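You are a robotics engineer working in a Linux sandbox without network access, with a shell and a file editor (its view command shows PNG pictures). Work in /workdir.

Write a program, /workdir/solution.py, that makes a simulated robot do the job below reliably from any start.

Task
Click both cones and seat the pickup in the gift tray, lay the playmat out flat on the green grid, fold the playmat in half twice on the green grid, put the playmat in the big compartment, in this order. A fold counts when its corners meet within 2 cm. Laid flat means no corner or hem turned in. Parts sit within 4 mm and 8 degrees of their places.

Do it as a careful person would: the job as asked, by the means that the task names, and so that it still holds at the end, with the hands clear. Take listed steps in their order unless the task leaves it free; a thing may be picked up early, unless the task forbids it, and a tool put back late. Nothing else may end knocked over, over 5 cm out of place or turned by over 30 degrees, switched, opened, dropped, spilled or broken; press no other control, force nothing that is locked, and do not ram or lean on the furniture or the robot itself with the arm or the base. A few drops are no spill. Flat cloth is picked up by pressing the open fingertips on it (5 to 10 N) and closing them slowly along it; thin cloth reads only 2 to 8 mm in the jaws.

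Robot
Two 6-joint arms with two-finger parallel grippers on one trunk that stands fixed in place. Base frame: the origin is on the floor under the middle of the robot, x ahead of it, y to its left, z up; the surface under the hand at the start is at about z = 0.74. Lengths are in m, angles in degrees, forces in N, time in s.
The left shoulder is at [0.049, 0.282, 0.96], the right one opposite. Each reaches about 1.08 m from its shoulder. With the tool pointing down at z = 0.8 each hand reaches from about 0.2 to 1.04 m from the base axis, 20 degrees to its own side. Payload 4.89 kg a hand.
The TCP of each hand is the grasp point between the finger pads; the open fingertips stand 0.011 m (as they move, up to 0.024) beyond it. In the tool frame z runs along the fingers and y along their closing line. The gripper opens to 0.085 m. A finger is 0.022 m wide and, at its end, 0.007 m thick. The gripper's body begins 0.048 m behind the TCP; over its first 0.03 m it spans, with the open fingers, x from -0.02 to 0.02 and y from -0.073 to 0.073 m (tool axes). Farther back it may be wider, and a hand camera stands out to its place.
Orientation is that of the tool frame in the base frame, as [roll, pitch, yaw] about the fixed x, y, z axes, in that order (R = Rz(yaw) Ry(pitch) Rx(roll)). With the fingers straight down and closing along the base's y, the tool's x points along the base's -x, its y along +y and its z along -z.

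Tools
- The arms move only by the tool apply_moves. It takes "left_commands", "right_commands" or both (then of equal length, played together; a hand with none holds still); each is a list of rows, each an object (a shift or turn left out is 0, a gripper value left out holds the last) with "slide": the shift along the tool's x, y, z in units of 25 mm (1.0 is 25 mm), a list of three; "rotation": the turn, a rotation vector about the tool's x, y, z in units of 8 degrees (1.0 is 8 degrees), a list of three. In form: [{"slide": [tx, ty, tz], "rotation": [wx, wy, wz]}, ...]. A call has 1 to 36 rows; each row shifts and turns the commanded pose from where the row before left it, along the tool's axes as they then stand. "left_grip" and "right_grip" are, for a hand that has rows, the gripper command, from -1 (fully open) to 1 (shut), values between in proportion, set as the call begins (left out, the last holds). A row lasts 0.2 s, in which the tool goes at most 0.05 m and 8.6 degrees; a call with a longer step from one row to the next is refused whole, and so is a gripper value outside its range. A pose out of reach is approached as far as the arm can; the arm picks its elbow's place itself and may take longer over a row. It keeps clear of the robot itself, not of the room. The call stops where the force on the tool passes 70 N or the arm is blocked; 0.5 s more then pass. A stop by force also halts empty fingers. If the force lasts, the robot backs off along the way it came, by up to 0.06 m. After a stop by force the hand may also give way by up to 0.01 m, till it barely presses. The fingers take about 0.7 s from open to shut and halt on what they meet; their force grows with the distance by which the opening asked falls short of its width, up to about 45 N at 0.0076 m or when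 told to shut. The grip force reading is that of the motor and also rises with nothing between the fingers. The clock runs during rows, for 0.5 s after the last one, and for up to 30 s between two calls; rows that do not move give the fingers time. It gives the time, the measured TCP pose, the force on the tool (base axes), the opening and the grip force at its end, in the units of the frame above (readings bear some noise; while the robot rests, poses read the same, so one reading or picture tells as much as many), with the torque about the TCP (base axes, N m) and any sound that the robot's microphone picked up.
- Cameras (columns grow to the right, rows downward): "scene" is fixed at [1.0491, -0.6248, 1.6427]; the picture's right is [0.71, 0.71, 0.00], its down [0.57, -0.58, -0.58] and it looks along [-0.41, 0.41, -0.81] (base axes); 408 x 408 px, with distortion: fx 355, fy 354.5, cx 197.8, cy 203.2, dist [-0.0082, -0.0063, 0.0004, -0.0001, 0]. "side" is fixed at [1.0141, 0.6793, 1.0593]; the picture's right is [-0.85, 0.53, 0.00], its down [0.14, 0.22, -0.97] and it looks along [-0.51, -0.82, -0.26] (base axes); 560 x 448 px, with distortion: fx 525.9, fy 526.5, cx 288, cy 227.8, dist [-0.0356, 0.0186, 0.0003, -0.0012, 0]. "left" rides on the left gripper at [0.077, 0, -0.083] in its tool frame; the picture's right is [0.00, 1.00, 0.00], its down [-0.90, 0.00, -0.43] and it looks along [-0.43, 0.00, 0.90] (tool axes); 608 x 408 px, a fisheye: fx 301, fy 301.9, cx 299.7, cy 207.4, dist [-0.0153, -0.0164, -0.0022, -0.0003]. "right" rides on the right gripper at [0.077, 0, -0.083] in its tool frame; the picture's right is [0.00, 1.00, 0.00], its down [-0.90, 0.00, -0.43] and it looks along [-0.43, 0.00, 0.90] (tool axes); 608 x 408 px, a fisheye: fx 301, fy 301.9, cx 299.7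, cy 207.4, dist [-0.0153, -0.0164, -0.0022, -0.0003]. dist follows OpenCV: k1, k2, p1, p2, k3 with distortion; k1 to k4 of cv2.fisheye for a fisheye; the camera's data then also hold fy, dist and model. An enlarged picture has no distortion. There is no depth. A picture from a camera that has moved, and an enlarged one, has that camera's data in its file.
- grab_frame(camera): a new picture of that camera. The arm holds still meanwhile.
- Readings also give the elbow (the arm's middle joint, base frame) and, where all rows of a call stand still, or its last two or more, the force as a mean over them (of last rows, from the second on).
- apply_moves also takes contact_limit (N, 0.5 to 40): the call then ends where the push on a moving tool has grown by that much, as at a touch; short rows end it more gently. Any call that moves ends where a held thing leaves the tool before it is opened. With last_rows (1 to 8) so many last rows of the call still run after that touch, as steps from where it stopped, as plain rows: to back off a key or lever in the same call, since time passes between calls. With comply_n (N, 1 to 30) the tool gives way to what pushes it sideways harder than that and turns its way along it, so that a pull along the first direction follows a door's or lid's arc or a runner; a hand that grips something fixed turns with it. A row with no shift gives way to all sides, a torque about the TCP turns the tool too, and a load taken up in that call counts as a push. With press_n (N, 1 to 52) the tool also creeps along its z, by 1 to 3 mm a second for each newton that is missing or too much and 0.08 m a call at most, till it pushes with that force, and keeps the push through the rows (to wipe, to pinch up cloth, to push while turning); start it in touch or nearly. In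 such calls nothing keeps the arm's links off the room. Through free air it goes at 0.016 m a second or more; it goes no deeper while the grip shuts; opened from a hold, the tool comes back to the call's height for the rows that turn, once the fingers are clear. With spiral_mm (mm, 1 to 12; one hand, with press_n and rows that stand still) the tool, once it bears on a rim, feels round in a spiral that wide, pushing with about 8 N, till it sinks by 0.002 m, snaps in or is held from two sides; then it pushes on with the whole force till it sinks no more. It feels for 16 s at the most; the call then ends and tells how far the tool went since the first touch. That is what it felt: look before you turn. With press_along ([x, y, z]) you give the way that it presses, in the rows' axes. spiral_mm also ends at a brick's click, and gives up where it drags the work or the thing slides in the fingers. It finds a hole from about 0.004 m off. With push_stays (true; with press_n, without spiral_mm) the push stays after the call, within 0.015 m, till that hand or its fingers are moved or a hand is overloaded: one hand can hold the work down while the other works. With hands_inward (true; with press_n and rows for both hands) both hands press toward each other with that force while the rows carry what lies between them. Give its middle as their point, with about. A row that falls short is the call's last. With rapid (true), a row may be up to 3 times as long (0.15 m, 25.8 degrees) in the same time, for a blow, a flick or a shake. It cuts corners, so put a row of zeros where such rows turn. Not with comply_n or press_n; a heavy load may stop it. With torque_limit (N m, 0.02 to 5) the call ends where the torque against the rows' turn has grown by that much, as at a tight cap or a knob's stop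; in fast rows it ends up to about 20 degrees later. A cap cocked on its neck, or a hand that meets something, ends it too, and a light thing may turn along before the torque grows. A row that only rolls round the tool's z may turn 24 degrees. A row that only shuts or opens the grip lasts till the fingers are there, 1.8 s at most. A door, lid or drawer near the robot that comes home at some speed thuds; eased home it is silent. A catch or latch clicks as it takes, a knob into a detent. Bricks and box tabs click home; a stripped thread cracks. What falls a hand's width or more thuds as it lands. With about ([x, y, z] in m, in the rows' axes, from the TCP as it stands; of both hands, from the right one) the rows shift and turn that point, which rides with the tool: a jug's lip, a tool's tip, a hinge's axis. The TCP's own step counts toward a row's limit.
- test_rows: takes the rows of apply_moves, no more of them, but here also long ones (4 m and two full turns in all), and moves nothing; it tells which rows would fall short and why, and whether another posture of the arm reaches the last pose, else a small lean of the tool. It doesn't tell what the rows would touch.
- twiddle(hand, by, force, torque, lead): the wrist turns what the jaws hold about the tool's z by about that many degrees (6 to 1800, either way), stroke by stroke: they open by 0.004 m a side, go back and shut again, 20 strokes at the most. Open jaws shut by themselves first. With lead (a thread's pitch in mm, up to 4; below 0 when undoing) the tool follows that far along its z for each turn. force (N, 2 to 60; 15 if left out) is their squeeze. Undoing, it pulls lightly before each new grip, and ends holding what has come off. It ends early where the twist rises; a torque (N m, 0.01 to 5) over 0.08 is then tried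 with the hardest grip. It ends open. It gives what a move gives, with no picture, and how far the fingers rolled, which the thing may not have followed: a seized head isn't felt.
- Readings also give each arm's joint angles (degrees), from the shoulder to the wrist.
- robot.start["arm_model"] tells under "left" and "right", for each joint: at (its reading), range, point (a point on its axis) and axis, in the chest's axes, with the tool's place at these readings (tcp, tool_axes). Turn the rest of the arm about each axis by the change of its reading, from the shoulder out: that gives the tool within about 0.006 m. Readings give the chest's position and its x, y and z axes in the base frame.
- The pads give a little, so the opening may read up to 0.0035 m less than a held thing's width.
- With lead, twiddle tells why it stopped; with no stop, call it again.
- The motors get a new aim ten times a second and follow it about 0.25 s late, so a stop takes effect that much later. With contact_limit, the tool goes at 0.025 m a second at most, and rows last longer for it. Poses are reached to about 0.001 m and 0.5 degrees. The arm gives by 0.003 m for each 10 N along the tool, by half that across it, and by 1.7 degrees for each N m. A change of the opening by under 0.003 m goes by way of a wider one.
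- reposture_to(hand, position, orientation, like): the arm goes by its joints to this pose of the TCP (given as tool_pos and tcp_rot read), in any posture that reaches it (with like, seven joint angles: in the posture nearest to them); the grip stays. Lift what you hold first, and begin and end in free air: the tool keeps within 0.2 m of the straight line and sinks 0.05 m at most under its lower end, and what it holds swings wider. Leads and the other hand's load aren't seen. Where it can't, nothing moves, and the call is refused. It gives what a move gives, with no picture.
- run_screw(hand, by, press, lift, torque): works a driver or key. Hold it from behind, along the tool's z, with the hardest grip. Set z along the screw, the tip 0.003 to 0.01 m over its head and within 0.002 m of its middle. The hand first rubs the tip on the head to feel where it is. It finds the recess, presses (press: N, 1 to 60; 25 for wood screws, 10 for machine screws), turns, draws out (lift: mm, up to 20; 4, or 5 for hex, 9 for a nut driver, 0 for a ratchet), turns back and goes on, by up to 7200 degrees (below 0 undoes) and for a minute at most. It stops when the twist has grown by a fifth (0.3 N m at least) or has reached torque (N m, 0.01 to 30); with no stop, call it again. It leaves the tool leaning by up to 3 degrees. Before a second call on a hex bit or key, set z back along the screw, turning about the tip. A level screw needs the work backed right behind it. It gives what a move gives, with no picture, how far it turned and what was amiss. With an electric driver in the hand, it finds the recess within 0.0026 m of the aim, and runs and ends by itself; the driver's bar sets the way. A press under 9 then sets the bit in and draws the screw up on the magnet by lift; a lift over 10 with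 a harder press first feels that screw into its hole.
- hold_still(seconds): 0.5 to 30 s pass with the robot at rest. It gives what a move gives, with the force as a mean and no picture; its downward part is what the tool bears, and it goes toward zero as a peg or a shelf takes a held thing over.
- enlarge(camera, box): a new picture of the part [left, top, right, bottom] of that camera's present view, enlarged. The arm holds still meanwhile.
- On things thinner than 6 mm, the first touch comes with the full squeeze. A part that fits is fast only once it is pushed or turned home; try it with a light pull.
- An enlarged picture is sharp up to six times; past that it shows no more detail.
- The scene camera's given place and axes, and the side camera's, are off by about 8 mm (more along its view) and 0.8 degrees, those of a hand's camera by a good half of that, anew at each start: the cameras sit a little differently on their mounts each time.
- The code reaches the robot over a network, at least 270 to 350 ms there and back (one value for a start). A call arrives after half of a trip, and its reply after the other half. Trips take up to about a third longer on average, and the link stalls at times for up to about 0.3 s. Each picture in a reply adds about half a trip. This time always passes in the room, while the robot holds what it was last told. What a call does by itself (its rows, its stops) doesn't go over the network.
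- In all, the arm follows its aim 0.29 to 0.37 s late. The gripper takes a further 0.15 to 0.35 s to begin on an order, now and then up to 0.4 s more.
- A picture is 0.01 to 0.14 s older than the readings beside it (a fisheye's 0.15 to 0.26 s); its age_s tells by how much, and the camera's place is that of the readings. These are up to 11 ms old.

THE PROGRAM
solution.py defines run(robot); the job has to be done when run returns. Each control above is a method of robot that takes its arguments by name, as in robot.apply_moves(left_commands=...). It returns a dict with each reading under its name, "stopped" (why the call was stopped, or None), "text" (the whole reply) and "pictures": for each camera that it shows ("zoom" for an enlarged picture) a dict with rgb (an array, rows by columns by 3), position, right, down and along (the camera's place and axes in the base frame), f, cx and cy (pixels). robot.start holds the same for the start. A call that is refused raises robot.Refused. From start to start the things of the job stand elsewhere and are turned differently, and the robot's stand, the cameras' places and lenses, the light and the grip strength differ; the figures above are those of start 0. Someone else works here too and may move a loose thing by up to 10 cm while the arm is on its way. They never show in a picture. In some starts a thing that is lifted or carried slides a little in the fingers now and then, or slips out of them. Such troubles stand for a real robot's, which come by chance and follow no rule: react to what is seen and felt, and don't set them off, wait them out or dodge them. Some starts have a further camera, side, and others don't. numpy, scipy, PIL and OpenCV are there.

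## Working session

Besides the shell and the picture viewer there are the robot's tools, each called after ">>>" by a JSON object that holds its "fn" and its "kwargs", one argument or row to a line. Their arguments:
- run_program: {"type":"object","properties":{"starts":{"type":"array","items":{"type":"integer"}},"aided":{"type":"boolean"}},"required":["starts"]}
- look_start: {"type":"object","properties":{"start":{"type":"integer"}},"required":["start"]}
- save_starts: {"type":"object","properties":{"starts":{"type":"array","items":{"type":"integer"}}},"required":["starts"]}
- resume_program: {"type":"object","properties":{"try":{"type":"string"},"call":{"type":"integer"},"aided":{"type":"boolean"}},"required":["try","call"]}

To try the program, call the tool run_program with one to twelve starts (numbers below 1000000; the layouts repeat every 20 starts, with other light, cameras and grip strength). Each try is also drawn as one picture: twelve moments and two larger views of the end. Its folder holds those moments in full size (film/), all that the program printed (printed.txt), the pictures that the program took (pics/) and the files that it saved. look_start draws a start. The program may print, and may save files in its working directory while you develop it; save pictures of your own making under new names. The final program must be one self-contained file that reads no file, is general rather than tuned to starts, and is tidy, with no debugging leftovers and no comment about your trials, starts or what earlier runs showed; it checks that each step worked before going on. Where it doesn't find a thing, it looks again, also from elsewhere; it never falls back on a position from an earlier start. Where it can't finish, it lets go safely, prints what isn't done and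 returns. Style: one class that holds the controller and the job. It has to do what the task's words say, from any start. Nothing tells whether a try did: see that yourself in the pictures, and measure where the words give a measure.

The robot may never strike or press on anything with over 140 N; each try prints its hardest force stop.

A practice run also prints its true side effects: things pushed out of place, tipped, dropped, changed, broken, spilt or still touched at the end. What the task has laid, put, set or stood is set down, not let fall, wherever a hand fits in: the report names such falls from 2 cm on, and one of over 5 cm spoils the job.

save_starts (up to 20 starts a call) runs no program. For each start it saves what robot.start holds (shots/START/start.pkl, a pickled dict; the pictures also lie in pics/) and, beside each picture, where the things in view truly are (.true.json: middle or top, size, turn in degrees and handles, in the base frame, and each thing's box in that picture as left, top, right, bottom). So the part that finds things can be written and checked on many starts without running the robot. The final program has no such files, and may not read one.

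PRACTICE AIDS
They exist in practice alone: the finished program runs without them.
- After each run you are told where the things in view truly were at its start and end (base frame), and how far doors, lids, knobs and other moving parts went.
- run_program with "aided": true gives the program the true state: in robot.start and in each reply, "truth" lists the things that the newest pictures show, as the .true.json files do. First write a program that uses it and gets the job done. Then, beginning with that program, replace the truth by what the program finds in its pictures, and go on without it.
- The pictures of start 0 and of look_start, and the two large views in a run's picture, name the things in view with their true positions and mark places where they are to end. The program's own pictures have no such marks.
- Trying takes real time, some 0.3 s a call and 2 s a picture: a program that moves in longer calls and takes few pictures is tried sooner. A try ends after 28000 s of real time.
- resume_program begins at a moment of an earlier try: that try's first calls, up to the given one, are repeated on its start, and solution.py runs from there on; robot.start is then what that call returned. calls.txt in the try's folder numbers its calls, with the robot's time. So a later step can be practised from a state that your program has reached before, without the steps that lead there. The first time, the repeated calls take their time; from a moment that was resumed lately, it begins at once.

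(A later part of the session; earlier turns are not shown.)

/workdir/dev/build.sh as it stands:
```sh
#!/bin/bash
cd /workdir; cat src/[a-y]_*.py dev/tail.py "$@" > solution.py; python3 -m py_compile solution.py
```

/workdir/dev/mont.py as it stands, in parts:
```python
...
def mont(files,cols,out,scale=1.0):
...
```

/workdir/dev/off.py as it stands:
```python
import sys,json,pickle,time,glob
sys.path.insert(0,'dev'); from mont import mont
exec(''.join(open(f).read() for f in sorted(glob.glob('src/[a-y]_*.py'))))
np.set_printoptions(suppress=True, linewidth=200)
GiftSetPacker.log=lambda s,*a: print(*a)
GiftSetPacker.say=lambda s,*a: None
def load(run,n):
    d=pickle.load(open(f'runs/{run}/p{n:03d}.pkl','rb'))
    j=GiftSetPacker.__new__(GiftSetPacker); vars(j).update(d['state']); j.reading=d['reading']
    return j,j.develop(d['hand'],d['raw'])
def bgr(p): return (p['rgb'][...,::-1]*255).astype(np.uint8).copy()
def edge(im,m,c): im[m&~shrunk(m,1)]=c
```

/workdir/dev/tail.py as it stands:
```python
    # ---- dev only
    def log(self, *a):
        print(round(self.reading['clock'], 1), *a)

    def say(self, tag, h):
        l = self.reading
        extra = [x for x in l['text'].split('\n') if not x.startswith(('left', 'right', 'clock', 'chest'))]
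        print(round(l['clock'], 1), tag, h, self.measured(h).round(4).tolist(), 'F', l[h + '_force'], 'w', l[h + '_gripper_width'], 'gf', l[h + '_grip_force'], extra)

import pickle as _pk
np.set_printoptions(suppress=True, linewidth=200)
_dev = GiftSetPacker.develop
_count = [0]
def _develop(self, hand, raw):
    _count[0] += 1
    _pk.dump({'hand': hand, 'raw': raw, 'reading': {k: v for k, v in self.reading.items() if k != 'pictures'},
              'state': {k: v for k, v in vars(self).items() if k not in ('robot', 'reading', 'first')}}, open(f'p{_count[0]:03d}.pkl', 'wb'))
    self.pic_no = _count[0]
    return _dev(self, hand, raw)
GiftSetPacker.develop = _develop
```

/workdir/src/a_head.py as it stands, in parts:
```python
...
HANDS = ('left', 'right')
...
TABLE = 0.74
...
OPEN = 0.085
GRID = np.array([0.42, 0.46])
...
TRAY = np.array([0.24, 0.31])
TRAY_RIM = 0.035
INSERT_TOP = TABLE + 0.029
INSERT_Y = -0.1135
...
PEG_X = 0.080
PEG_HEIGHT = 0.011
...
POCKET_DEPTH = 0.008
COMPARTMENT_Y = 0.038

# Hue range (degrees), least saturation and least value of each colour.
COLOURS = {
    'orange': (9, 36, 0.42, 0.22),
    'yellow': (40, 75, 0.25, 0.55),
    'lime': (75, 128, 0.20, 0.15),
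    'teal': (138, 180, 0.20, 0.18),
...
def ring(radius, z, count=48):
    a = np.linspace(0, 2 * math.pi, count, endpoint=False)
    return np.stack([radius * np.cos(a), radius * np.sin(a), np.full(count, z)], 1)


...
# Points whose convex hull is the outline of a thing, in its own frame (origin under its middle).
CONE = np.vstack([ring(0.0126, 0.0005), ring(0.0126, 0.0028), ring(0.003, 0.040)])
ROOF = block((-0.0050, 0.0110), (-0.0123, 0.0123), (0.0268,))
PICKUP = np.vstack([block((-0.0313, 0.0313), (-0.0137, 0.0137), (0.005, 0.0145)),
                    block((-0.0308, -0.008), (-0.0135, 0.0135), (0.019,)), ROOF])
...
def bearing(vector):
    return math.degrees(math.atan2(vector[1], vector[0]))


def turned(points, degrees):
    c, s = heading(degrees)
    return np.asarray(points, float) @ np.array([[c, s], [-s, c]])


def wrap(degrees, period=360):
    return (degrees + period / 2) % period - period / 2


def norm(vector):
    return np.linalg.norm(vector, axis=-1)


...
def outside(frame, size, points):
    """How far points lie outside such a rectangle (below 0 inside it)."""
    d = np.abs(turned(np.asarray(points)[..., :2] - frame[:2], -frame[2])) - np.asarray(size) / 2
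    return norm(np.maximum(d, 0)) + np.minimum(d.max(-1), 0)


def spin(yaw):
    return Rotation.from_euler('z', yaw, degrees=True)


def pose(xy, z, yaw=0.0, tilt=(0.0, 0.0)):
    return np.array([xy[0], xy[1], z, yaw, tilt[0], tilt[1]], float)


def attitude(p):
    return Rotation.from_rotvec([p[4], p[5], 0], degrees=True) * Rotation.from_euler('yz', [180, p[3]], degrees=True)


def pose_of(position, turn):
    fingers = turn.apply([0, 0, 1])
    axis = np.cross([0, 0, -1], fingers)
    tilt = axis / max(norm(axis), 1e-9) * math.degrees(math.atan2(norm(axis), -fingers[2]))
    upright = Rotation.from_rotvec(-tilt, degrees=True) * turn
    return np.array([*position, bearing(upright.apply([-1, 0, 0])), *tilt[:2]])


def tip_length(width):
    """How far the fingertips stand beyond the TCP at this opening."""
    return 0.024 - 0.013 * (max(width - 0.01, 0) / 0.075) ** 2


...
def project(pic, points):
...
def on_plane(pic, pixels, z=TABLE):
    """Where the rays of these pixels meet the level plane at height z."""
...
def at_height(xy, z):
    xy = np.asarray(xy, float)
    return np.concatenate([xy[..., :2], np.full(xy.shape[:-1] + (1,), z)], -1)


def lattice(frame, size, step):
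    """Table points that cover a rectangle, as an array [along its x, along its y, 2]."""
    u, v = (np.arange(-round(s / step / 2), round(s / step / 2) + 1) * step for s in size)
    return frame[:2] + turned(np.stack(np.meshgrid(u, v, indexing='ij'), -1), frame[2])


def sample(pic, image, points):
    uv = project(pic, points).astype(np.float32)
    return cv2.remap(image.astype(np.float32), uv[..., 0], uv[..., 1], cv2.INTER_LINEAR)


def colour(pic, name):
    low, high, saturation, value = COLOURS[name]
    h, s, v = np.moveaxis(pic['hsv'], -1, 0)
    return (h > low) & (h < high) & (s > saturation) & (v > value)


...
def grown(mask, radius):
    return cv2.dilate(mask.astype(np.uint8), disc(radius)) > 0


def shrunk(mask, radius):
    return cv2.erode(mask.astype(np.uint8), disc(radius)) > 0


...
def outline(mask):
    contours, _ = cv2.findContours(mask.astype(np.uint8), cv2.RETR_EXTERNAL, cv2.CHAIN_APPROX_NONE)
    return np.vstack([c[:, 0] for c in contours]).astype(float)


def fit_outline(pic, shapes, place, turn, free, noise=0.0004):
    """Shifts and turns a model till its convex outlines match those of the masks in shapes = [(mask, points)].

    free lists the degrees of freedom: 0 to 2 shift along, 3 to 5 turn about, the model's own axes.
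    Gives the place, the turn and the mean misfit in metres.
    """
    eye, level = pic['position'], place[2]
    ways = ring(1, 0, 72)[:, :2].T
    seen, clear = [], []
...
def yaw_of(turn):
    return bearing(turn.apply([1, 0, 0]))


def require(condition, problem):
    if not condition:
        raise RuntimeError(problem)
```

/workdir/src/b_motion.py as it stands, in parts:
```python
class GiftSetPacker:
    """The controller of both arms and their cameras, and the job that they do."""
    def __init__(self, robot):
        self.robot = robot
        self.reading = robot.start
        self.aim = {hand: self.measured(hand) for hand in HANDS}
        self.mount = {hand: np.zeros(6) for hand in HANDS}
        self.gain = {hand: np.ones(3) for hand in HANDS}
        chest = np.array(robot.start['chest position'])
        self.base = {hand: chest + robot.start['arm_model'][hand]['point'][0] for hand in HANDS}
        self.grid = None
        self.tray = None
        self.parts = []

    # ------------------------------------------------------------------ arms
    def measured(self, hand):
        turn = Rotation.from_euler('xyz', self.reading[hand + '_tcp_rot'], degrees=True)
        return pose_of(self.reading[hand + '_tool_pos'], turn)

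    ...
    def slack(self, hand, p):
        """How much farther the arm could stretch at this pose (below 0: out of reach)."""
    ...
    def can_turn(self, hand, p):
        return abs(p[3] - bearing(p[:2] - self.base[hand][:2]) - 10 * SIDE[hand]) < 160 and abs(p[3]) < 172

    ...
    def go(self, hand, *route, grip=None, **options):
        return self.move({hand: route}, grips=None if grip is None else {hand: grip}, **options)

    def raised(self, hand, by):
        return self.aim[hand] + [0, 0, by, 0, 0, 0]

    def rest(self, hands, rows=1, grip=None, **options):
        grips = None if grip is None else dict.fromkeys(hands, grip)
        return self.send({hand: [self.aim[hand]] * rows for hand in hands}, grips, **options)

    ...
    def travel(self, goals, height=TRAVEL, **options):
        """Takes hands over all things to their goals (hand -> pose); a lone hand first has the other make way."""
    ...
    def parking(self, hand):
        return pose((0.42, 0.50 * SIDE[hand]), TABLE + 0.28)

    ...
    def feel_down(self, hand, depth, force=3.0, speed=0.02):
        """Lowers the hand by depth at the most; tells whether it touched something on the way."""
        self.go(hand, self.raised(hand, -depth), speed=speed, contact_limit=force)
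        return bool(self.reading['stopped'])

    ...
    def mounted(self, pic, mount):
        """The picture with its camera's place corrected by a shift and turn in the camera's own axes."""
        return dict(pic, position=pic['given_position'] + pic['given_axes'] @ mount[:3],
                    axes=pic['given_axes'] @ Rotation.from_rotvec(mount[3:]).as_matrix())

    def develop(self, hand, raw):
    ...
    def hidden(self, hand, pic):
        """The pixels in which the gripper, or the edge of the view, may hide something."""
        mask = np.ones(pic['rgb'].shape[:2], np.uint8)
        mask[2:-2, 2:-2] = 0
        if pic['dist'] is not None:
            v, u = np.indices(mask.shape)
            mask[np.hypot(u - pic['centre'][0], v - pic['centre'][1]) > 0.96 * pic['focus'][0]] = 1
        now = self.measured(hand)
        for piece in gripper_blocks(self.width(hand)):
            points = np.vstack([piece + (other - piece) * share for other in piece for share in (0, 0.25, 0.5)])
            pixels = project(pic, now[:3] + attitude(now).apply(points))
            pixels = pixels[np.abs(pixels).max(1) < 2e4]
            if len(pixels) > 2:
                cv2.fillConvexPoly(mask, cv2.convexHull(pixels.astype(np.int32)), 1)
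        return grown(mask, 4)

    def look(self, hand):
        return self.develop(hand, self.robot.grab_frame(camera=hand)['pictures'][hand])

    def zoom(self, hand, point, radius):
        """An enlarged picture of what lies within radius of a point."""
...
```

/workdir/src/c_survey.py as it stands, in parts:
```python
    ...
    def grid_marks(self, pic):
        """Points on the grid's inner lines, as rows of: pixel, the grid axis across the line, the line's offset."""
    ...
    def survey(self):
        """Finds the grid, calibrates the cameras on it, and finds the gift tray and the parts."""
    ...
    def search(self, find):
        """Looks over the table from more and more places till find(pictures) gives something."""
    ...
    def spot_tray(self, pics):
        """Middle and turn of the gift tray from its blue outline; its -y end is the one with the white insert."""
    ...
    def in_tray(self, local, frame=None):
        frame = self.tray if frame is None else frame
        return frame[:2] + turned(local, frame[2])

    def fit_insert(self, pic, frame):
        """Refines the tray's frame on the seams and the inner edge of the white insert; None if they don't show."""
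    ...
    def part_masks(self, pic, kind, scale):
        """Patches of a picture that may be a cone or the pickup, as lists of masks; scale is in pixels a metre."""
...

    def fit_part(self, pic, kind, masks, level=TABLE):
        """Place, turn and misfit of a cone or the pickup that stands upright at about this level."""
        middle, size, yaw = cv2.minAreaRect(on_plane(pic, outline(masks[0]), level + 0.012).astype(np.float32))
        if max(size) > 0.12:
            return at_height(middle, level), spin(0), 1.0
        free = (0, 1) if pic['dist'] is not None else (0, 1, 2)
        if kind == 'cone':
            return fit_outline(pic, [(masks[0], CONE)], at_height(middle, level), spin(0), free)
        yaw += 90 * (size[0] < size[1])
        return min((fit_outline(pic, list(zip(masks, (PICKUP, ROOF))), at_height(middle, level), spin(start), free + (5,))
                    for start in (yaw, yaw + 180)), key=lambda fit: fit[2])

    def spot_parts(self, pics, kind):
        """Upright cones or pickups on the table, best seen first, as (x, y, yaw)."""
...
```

View /workdir/view/a.png

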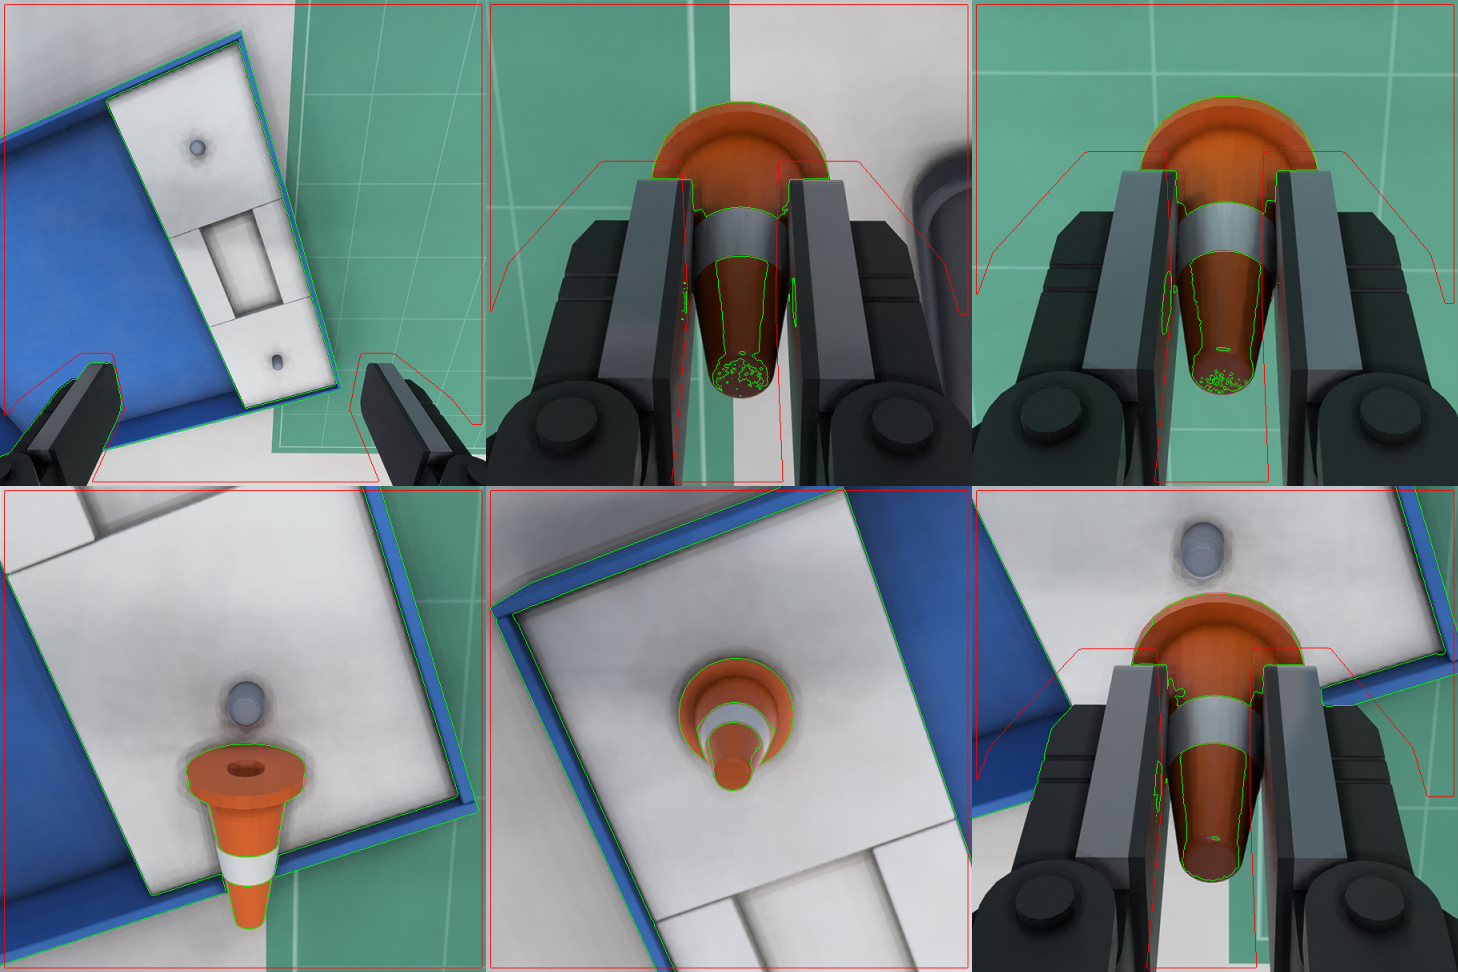

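```bash
cd /workdir; cat > dev/t7.py <<'E'
exec(open('dev/off.py').read())
def single(j,p,g):
    j.grid=np.array(g); m=j.grid_marks(p)
    def f(x):
        l=on_plane(j.mounted(p,x),m[:,:2])-g[:2]
        return (np.where(m[:,2]==0,l[:,0],l[:,1])-m[:,3])*1000
    s=least_squares(f,np.zeros(6),loss='soft_l1',f_scale=0.3,x_scale=0.01)
    v=j.mounted(p,s.x)
    print(p['hand'],len(m),(s.x*1000).round(1),np.median(abs(s.fun)).round(2),'world shift',((v['position']-p['given_position'])*1000).round(1),'at',p['given_position'].round(2),round(bearing(p['given_axes'][:,1])))
for hand in (0,1):
  for n in range(3+hand,11,2):
    j,p=load('008_start0',n); single(j,p,[0.6,-0.09,0])
for h in HANDS:
  for z in ('','z'):
    for k in range(4):
        r=pickle.load(open(f'runs/006_start0/x_{h}{z}{k}.pkl','rb')); raw=next(iter(r['pictures'].values()))
        single(j,j.develop(h,raw),[0.6,-0.09,0])
E
python3 dev/t7.py
```

```text
left 452 [ 2.1 -1.5  1.8  4.7  7.  -2.2] 0.26 world shift [-0.6  2.1 -2.3] at [0.53 0.24 1.12] 0
left 419 [ 1.5 -2.   2.9  4.7  6.9 -2.6] 0.14 world shift [ 1.3  0.9 -3.4] at [0.58 0.15 1.04] -75
left 463 [ 2.5 -2.2  3.   4.   4.8 -3.1] 0.31 world shift [-0.7  2.5 -3.7] at [0.4  0.19 1.15] 0
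left 258 [ 2.1 -1.8  3.   5.4  5.  -2.2] 0.09 world shift [-1.6  1.4 -3.5] at [0.56 0.06 1.04] 40
right 460 [  2.4   0.9   1.8  -2.5 -13.3  -1.3] 0.21 world shift [ 1.6  2.4 -1.2] at [ 0.51 -0.34  1.17] 0
right 403 [ 1.8 -0.3  3.4 -0.8 -9.5 -0.6] 0.12 world shift [-1.4  1.6 -3.3] at [ 0.58 -0.34  1.04] 75
right 427 [ 1.5 -0.3  3.8 -3.3 -9.9  0.4] 0.26 world shift [ 1.3  1.5 -3.6] at [ 0.41 -0.33  1.15] 0
right 242 [ 1.3  1.1  4.3 -2.2 -9.5 -1. ] 0.09 world shift [ 3.  -0.8 -3.4] at [ 0.56 -0.24  1.04] -40
left 430 [ 2.4 -1.9  2.9  4.8  5.1 -2. ] 0.1 world shift [ 1.8  1.6 -3.4] at [ 0.56 -0.03  1.04] -60
left 397 [ 1.8 -1.8  2.8  5.7  5.4 -2.1] 0.08 world shift [-1.7  0.6 -3.3] at [ 0.53 -0.12  1.01] 60
left 349 [ 2.1 -2.5  3.   3.2  4.7 -2.2] 0.12 world shift [-0.9  2.1 -3.8] at [ 0.55 -0.09  0.96] 0
left 426 [ 1.7 -2.   2.9  4.5  5.6 -1.9] 0.09 world shift [-1.2 -1.3 -3.5] at [ 0.64 -0.16  1.01] 120
left 443 [ 2.1 -2.1  3.   5.7  4.8 -2. ] 0.09 world shift [ 1.5  1.6 -3.6] at [ 0.56 -0.03  1.04] -60
left 372 [ 1.6 -1.9  3.   6.5  4.9 -2.1] 0.07 world shift [-1.6  0.4 -3.6] at [ 0.53 -0.12  1.01] 60
left 303 [ 1.7 -2.2  3.2  5.7  4.9 -1.8] 0.08 world shift [-0.6  1.7 -3.8] at [ 0.55 -0.09  0.96] 0
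left 413 [ 1.4 -2.1  3.   5.4  5.5 -1.8] 0.08 world shift [-0.9 -1.2 -3.6] at [ 0.64 -0.16  1.01] 120
right 421 [ 1.8  1.6  4.4 -0.8 -9.2 -1.2] 0.09 world shift [ 3.2 -2.  -3.3] at [ 0.56 -0.02  1.04] -60
right 391 [ 1.  -0.1  3.5  0.2 -8.8 -1. ] 0.09 world shift [-0.2  1.7 -3.2] at [ 0.53 -0.12  1.01] 60
right 333 [ 0.7  0.9  4.3 -0.1 -9.7 -1.1] 0.11 world shift [ 2.7  0.7 -3.4] at [ 0.55 -0.09  0.96] 0
right 420 [ 2.  -0.5  3.3 -0.5 -8.9 -1. ] 0.09 world shift [-2.2 -0.2 -3.2] at [ 0.64 -0.16  1.01] 120
right 438 [ 1.5  1.6  4.6  0.4 -9.6 -1.2] 0.09 world shift [ 3.  -2.2 -3.5] at [ 0.56 -0.02  1.04] -60
right 368 [ 0.7 -0.2  3.6  1.2 -9.2 -0.9] 0.07 world shift [ 0.1  1.5 -3.4] at [ 0.53 -0.12  1.01] 60
right 292 [ 0.4  0.8  4.2  0.8 -9.6 -0.9] 0.08 world shift [ 2.5  0.4 -3.5] at [ 0.55 -0.09  0.96] 0
right 405 [ 1.6 -0.7  3.3  0.1 -8.8 -0.7] 0.08 world shift [-1.8 -0.1 -3.2] at [ 0.64 -0.16  1.01] 120
```

```bash
cd /workdir; cat > dev/t6.py <<'E'
exec(open('dev/off.py').read())
ims=[]
for run,n in (('008_start0',24),('008_start7',24),('008_start7',26)):
    j,p=load(run,n); im=bgr(p); edge(im,p['hidden'],(0,0,255)); edge(im,colour(p,'yellow')|colour(p,'blue'),(0,255,0)); ims.append(im)
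mont(ims,3,'view/a.png',0.8)
for run,n,z in (('008_start0',13,0.74),('008_start0',18,0.74),('008_start7',13,0.74),('008_start7',18,0.74),('008_start0',17,0.77),('008_start7',17,0.77),('008_start7',22,0.77)):
    j,p=load(run,n); m=j.part_masks(p,'cone',p['focus'][0]/(p['position'][2]-z))
    c=j.fit_part(p,'cone',m[0],z)[0]
    ways=ring(1,0,72)[:,:2].T; eye=p['position']
    seen=(on_plane(p,outline(m[0][0]),z)@ways).max(0)
    def f(x):
        P=np.vstack([ring(x[2],0.0005),ring(x[2],0.003),ring(x[3],x[4])])+[x[0],x[1],z]-eye
        return (((eye[:2]+P[:,:2]*((z-eye[2])/P[:,2:]))@ways).max(0)-seen)*1000
    s=least_squares(f,[c[0],c[1],0.0126,0.003,0.04],x_scale=0.001); print(run,n,c.round(4),s.x.round(5),abs(s.fun).mean().round(3))
E
python3 dev/t6.py
```

```text
008_start0 13 [0.4969 0.1434 0.7424] [0.49798 0.14337 0.01288 0.00354 0.03891] 0.038
008_start0 18 [ 0.6338 -0.0467  0.7421] [ 0.63483 -0.04677  0.0129   0.00352  0.03884] 0.039
008_start7 13 [ 0.6667 -0.145   0.7426] [ 0.66807 -0.14505  0.01295  0.00347  0.03916] 0.043
008_start7 18 [ 0.609  -0.1431  0.7426] [ 0.6103  -0.14311  0.01295  0.00356  0.03896] 0.039
008_start0 17 [ 0.5247 -0.3758  0.7716] [ 0.52554 -0.37578  0.01284  0.00351  0.03872] 0.053
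008_start7 17 [ 0.7617 -0.464   0.7734] [ 0.76321 -0.46419  0.01298  0.00348  0.03908] 0.048
008_start7 22 [ 0.6132 -0.5182  0.7723] [ 0.614   -0.51828  0.01284  0.00341  0.03887] 0.032
```

View /workdir/view/a.png

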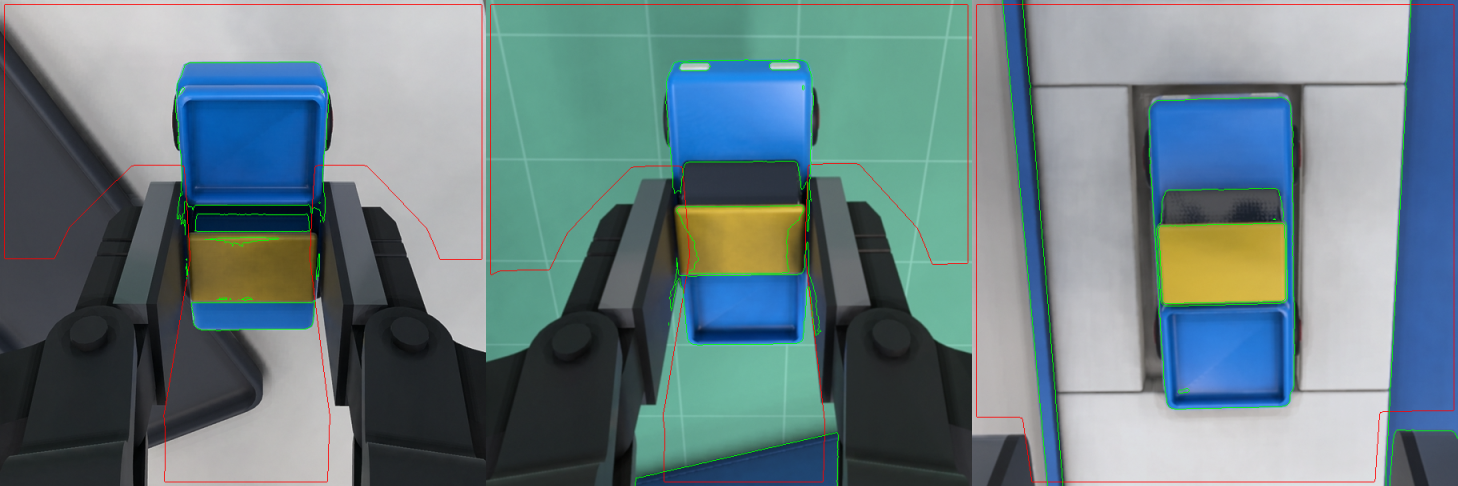

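```bash
cd /workdir; python3 - <<'E'
s=open('src/a_head.py').read()
s=s.replace("CONE = np.vstack([ring(0.0126, 0.0005), ring(0.0126, 0.0028), ring(0.003, 0.040)])","CONE = np.vstack([ring(0.0129, 0.0005), ring(0.0129, 0.003), ring(0.0035, 0.039)])")
s=s.replace("INSERT_TOP = TABLE + 0.029","INSERT_TOP = TABLE + 0.030")
s=s.replace("""    'yellow': (40, 75, 0.25, 0.55),
""","""    'shaded orange': (2, 36, 0.33, 0.06),
    'yellow': (38, 75, 0.28, 0.28),
""")
s=s.replace("COMPARTMENT_Y = 0.038\n","COMPARTMENT_Y = 0.038\nTOY_TRAY_FLOOR = 0.004\n")
open('src/a_head.py','w').write(s)
s=open('src/b_motion.py').read()
s=s.replace("""        self.parts = []
""","""        self.loose = {}
        self.seated = []
""")
s=s.replace("""    def raised(""","""    def home_in(self, hand, goal):
        \"\"\"A short, exact move: goes on till the measured place is within half a millimetre of the goal.\"\"\"
        for _ in range(3):
            self.go(hand, goal, speed=0.06, settle=2)
            if norm(self.measured(hand)[:2] - goal[:2]) < 0.0005:
                break

    def heard(self, sound):
        return any(line.startswith('heard') and sound in line for line in self.reading['text'].splitlines())

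    def raised(""")
open('src/b_motion.py','w').write(s)
E
cat > src/d_parts.py <<'E'
    # ------------------------------------------------------- cones and pickup

    def hover(self, hand, xy, yaw=0.0, z=TABLE + 0.12, grip=OPEN):
        self.travel({hand: pose(xy, z, yaw)}, settle=2, grips={hand: grip})

    def reaches(self, hand, xy):
        return self.slack(hand, pose(xy, TABLE + 0.16)) > 0.004

    def free_grid(self, pics):
        """Points on the grid and how far each is from whatever stands on it, or from its edge."""
        step = 0.004
        points = lattice(self.grid, GRID + 4 * step, step)
        bare = np.any([sample(pic, colour(pic, 'teal'), at_height(points, TABLE)) > 0.5 for pic in pics], 0)
        bare = ndimage.binary_closing(bare) & (outside(self.grid, GRID, points) < 0)
        return points, ndimage.distance_transform_edt(bare) * step

    def see_part(self, hand, kind, near, levels=(TABLE, TABLE + TOY_TRAY_FLOOR)):
        """Place and turn of the upright part closest to near, and the enlarged picture; None if there is none."""
        pic = self.zoom(hand, at_height(near, levels[0] + 0.01), 0.06)
        scale = pic['focus'][0] / (pic['position'][2] - levels[0])
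        found = []
        for masks in self.part_masks(pic, kind, scale)[:3]:
            place, turn, misfit = self.fit_part(pic, kind, masks, levels[0], free_height=True)
            level = min(levels, key=lambda z: abs(z + 0.0005 - place[2]))
            self.log('see', kind, place.round(4), round(yaw_of(turn), 1), round(misfit, 5))
            if misfit < 0.0008 and abs(level - place[2]) < 0.004:
                found.append(self.fit_part(pic, kind, masks, level)[:2])
        return (*min(found, key=lambda fit: norm(fit[0][:2] - near[:2])), pic) if found else None

    def cone_yaw(self, pic, place):
        """The turn of the hand that keeps its fingers best clear of what stands round a cone."""
        hue, saturation, value = np.moveaxis(pic['hsv'], -1, 0)
        taken = ~colour(pic, 'teal') & ((saturation > 0.3) | (value < 0.55 * np.percentile(value, 90)))
        taken &= ~grown(silhouette(pic, place + CONE), 8) & ~pic['hidden']

        def cost(yaw):
            fingers = [lattice(np.r_[place[:2] + turned((0, y), yaw), yaw], (0.034, 0.03), 0.002) for y in (-0.03, 0.03)]
            return sample(pic, taken, at_height(np.vstack(fingers), place[2] + 0.02)).mean() + abs(yaw) / 2000

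        return min(range(-90, 91, 15), key=cost)

    def pickup_yaws(self, hand, place, turn):
        """The hand's turn for taking the pickup, and the pickup's turn in the pocket: bonnet to the tray's -x if the wrist allows."""
        options = []
        for flip, reverse in itertools.product((0, 180), (180, 0)):
            take, put = wrap(yaw_of(turn) + flip), wrap(self.tray[2] + reverse + flip)
            fits = self.can_turn(hand, pose(place, 0, take)) and self.can_turn(hand, pose(self.slot(0), 0, put))
            options.append((not fits, reverse == 0, abs(take) + abs(put), take, self.tray[2] + reverse))
        return min(options)[3:]

    def grasp(self, hand, kind, near):
        """Takes the part that stands near a point; gives its place and turn in the tool frame, or None."""
        yaw = 0
        for _ in range(4):
            self.hover(hand, near, yaw)
            seen = self.see_part(hand, kind, near)
            if seen is None or not self.reaches(hand, seen[0]):
                return None
            place, turn, pic = seen
            wanted = self.cone_yaw(pic, place) if kind == 'cone' else self.pickup_yaws(hand, place, turn)[0]
            if norm(place[:2] - near[:2]) < 0.012 and abs(wanted - yaw) < 35:
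                break
            near, yaw = place, wanted
        width, opening = (0.014, 0.04) if kind == 'cone' else (0.029, 0.05)
        goal = pose(place, place[2] + 0.013 + tip_length(width), wanted)
        self.go(hand, goal + [0, 0, 0.035, 0, 0, 0], grip=opening, speed=0.15, settle=2)
        self.go(hand, goal, contact_limit=5, settle=1)
        if not self.reading['stopped']:
            self.rest([hand], grip=0)
        self.say('grasp', hand)
        now = self.measured(hand)
        if abs(self.width(hand) - width) > 0.004:
            self.let_go(hand, opening)
            return None
        back = attitude(now).inv()
        self.go(hand, self.raised(hand, 0.05), speed=0.12, settle=1)
        return self.see_held(hand, kind, (back.apply(place - now[:3]), back * (turn if kind == 'pickup' else spin(wanted)), self.width(hand)))

    def let_go(self, hand, opening):
        self.rest([hand], grip=opening)
        self.go(hand, self.raised(hand, 0.07), speed=0.15)

    def see_held(self, hand, kind, held):
        """How the part now sits in the jaws (place and turn in the tool frame, opening); None if it is gone."""
        if self.width(hand) < 0.005:
            return None
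        now = self.measured(hand)
        tool = attitude(now)
        place, turn = now[:3] + tool.apply(held[0]), tool * held[1]
        if kind == 'cone':
            place += turn.apply([0, 0, (self.width(hand) - held[2]) / CONE_TAPER])
        pic = self.zoom(hand, place + [0, 0, 0.012], 0.03 if kind == 'cone' else 0.045)
        if kind == 'cone':
            shapes = [(colour(pic, 'shaded orange'), CONE)]
        else:
            shapes = [(colour(pic, 'blue') | colour(pic, 'yellow'), PICKUP), (colour(pic, 'yellow'), ROOF)]
        for margin in (50, 14):
            near = grown(silhouette(pic, place + turn.apply(shapes[0][1])), margin) & ~shrunk(pic['hidden'], 3)
            cut = [(grown(shrunk(mask & near, 2), 2), model) for mask, model in shapes]
            if min(mask.sum() for mask, _ in cut) < 300:
                return None
            place, turn, misfit = fit_outline(pic, cut, place, turn, (0, 1, 4), 0.0002)
        new = tool.inv().apply(place - now[:3]), tool.inv() * turn, self.width(hand)
        self.log('held', held[0].round(4), new[0].round(4), (held[1].inv() * new[1]).as_rotvec(degrees=True).round(1), round(misfit, 5))
        return new

    def holding_at(self, held, xy, z, yaw):
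        """The hand pose that brings the held part to this place and turn; a lean of a few degrees is left as it is."""
        goal = pose_of(np.zeros(3), spin(yaw) * held[1].inv())
        if norm(goal[4:]) < 3:
            goal[4:] = 0
        goal[:3] = at_height(xy, z) - attitude(goal).apply(held[0])
        return goal

    def held_yaw(self, hand, held):
        return yaw_of(attitude(self.aim[hand]) * held[1])

    def slot(self, x):
        return self.in_tray((x, INSERT_Y))

    def see_insert(self, hand):
        """Renews the tray's frame from close by; if the tray has been moved, finds it anew and says False."""
        frame = self.fit_insert(self.zoom(hand, at_height(self.slot(0), INSERT_TOP), 0.12), self.tray)
        if frame is not None:
            self.tray = frame
            return True
        self.go(hand, pose(self.aim[hand] + 0.25 * (self.base[hand] - self.aim[hand][:3]).tolist().__class__([0])[0] if False else self.aim[hand], TABLE + 0.25, self.aim[hand][3]), settle=1)
        frame = self.spot_tray([self.look(hand)])
        if frame is not None:
            self.tray = frame
        return False

    def line_up(self, hand, kind, held, x, yaw, height):
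        """Brings the held part to this height over its slot, by sight of both; gives how it is held, or None."""
        for _ in range(4):
            self.travel({hand: self.holding_at(held, self.slot(x), INSERT_TOP + 0.045, yaw())}, TABLE + 0.125, settle=2)
            before = self.slot(x)
            if self.width(hand) < 0.005:
                return None
            if self.see_insert(hand) and norm(self.slot(x) - before) < 0.015:
                break
        else:
            require(False, 'the insert of the gift tray could not be made out')
        self.go(hand, self.holding_at(held, self.slot(x), INSERT_TOP + height + 0.008, yaw()), speed=0.1, settle=2)
        held = self.see_held(hand, kind, held)
        if held is not None:
            self.home_in(hand, self.holding_at(held, self.slot(x), INSERT_TOP + height, yaw()))
        return held

    def sunk(self, hand, held):
        """How far the held part's foot is below the top of the insert."""
        now = self.measured(hand)
        return INSERT_TOP - now[2] - attitude(now).apply(held[0])[2]

    def click_cone(self, hand, held, x):
        """Pushes the held cone onto its peg; tells whether it clicked."""
        yaw = float(np.clip(self.held_yaw(hand, held), -20, 20))
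        for _ in range(3):
            held = self.line_up(hand, 'cone', held, x, lambda: yaw, PEG_HEIGHT + 0.003)
            if held is None:
                return False
            self.feel_down(hand, PEG_HEIGHT + 0.007, force=6, speed=0.012)
            self.say('touch %.4f' % self.sunk(hand, held), hand)
            if not self.heard('snap') and self.sunk(hand, held) < -0.005:
                self.rest([hand], 3, press_n=12, spiral_mm=4)
                self.say('spiral %.4f' % self.sunk(hand, held), hand)
            for force in (16, 28):
                if not self.heard('snap') and self.sunk(hand, held) > -0.007:
                    self.rest([hand], 3, press_n=force)
                    self.say('press %.4f' % self.sunk(hand, held), hand)
            if self.heard('snap') or self.sunk(hand, held) > -0.001:
                self.let_go(hand, 0.04)
                return True
            self.go(hand, self.raised(hand, 0.03), speed=0.06)
        self.set_down(hand, held, self.free_spot())
        return False

    def seat_pickup(self, hand, held):
        """Lowers the held pickup into its pocket; tells whether it went in."""
        reverse = min((180, 0), key=lambda r: (not self.can_turn(hand, self.holding_at(held, self.slot(0), 0, self.tray[2] + r)), -r))
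        for _ in range(3):
            held = self.line_up(hand, 'pickup', held, 0, lambda: self.tray[2] + reverse, 0.003)
            if held is None:
                return False
            self.feel_down(hand, POCKET_DEPTH + 0.006, force=3, speed=0.012)
            self.say('touch %.4f' % self.sunk(hand, held), hand)
            if self.sunk(hand, held) > POCKET_DEPTH / 2:
                self.let_go(hand, 0.045)
                return True
            self.go(hand, self.raised(hand, 0.03), speed=0.06)
        self.set_down(hand, held, self.free_spot())
        return False

    def is_seated(self, hand, kind, x):
        """Looks whether a part sits in its slot."""
        level = INSERT_TOP - (POCKET_DEPTH if kind == 'pickup' else 0)
        self.hover(hand, self.slot(x), self.aim[hand][3], TABLE + 0.15)
        self.see_insert(hand)
        seen = self.see_part(hand, kind, self.slot(x), (level,))
        if seen is None:
            return False
        askew = abs(wrap(yaw_of(seen[1]) - self.tray[2], 180)) if kind == 'pickup' else 0
        self.log('seated', kind, (seen[0][:2] - self.slot(x)).round(4), round(askew, 1))
        return norm(seen[0][:2] - self.slot(x)) < 0.0035 and askew < 6

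    def free_spot(self):
        """A bare place on the grid that both hands reach."""
        points, room = self.room
        points, room = points[::4, ::4].reshape(-1, 2), room[::4, ::4].ravel()
        room = np.minimum(room, outside(self.tray, TRAY, points))
        usable = [k for k in np.argsort(-room) if all(self.reaches(hand, points[k] + [0.02, 0]) for hand in HANDS)]
        require(usable and room[usable[0]] > 0.04, 'there is no free place to set a part down')
        return points[usable[0]]

    def set_down(self, hand, held, xy):
        """Stands the held part on the table."""
        self.travel({hand: self.holding_at(held, xy, TABLE + 0.015, self.held_yaw(hand, held) - self.aim[hand][3])}, TABLE + 0.125, settle=1)
        self.feel_down(hand, 0.025)
        self.let_go(hand, 0.05)

    def next_part(self, kind):
        """Where the next loose part of this kind stands; looks round for it if that isn't known."""
        def loose(pics):
            self.room = self.free_grid(pics)
            return [p for p in self.spot_parts(pics, kind) if outside(self.tray, TRAY, p) > 0] or None

        if not self.loose[kind]:
            self.loose[kind] = self.search(loose)
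        require(self.loose[kind], f'the {kind} was not found')
        return self.loose[kind].pop(0)

    def pack_part(self, kind, x):
        """Gets a cone or the pickup into the slot at x along the insert."""
        for _ in range(8):
            near = self.next_part(kind)
            able = [hand for hand in HANDS[::-1] if self.reaches(hand, near)]
            require(able, f'the {kind} is out of reach')
            hand = max(able, key=lambda h: min(self.slack(h, pose(p, TABLE + 0.16)) for p in (near, self.slot(x))))
            held = self.grasp(hand, kind, near)
            if held is None:
                self.loose[kind] = []
            elif not self.reaches(hand, self.slot(x)):
                spot = self.free_spot()
                self.set_down(hand, held, spot)
                self.loose[kind].insert(0, spot)
            elif (self.click_cone(hand, held, x) if kind == 'cone' else self.seat_pickup(hand, held)) and self.is_seated(hand, kind, x):
                return
            else:
                self.loose[kind] = []
        require(False, f'the {kind} could not be put in its place')

    def pack_parts(self):
        pics = self.survey()
        self.room = self.free_grid(pics)
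        self.tray = self.spot_tray(pics)
        if self.tray is None:
            self.tray = self.search(self.spot_tray)
        require(self.tray is not None, 'the gift tray was not found')
        self.loose = {kind: self.spot_parts(pics, kind) for kind in ('cone', 'pickup')}
        for kind, x in (('cone', -PEG_X), ('cone', PEG_X), ('pickup', 0)):
            self.pack_part(kind, x)

E
python3 - <<'E'
s=open('/workdir/src/d_parts.py').read()
a=s.index("        self.go(hand, pose(self.aim[hand] + 0.25"); b=s.index("        frame = self.spot_tray([self.look(hand)])")
s=s[:a]+"""        back = self.aim[hand][:2] + 0.15 * (self.base[hand][:2] - self.aim[hand][:2])
        self.travel({hand: pose(back, TABLE + 0.27, self.aim[hand][3])}, settle=1)
"""+s[b:]
open('/workdir/src/d_parts.py','w').write(s)
s=open('/workdir/src/a_head.py').read()
s=s.replace("ROOF = block","CONE_TAPER = 0.31\nROOF = block",1)
s=s.replace("def fit_outline",'''def silhouette(pic, points):
    mask = np.zeros(pic['rgb'].shape[:2], np.uint8)
    pixels = project(pic, points)
    pixels = pixels[np.abs(pixels).max(1) < 2e4]
    if len(pixels) > 2:
        cv2.fillConvexPoly(mask, cv2.convexHull(pixels.round().astype(np.int32)), 1)
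    return mask > 0


def fit_outline''')
open('/workdir/src/a_head.py','w').write(s)
s=open('/workdir/src/b_motion.py').read()
a=s.index("            pixels = project(pic, now[:3] + attitude(now).apply(points))"); b=s.index("        return grown(mask, 4)")
s=s[:a]+"            mask |= silhouette(pic, now[:3] + attitude(now).apply(points))\n"+s[b:]
s=s.replace("mask = np.ones(pic['rgb'].shape[:2], np.uint8)\n        mask[2:-2, 2:-2] = 0","mask = np.ones(pic['rgb'].shape[:2], bool)\n        mask[2:-2, 2:-2] = False").replace("0.96 * pic['focus'][0]] = 1","0.96 * pic['focus'][0]] = True")
open('/workdir/src/b_motion.py','w').write(s)
s=open('/workdir/src/c_survey.py').read()
s=s.replace("def fit_part(self, pic, kind, masks, level=TABLE):","def fit_part(self, pic, kind, masks, level=TABLE, free_height=False):")
s=s.replace("free = (0, 1) if pic['dist'] is not None else (0, 1, 2)","free = (0, 1, 2) if free_height else (0, 1)")
open('/workdir/src/c_survey.py','w').write(s)
E
cat > dev/e4.py <<'E'
def run(robot):
    j = GiftSetPacker(robot)
    j.pack_parts()
    j.travel({h: j.parking(h) for h in HANDS}, settle=1)
    _pk.dump({k: v for k, v in vars(j).items() if k not in ('robot', 'reading')}, open('state.pkl', 'wb'))
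E
dev/build.sh dev/e4.py
```

```text
(no output)
```

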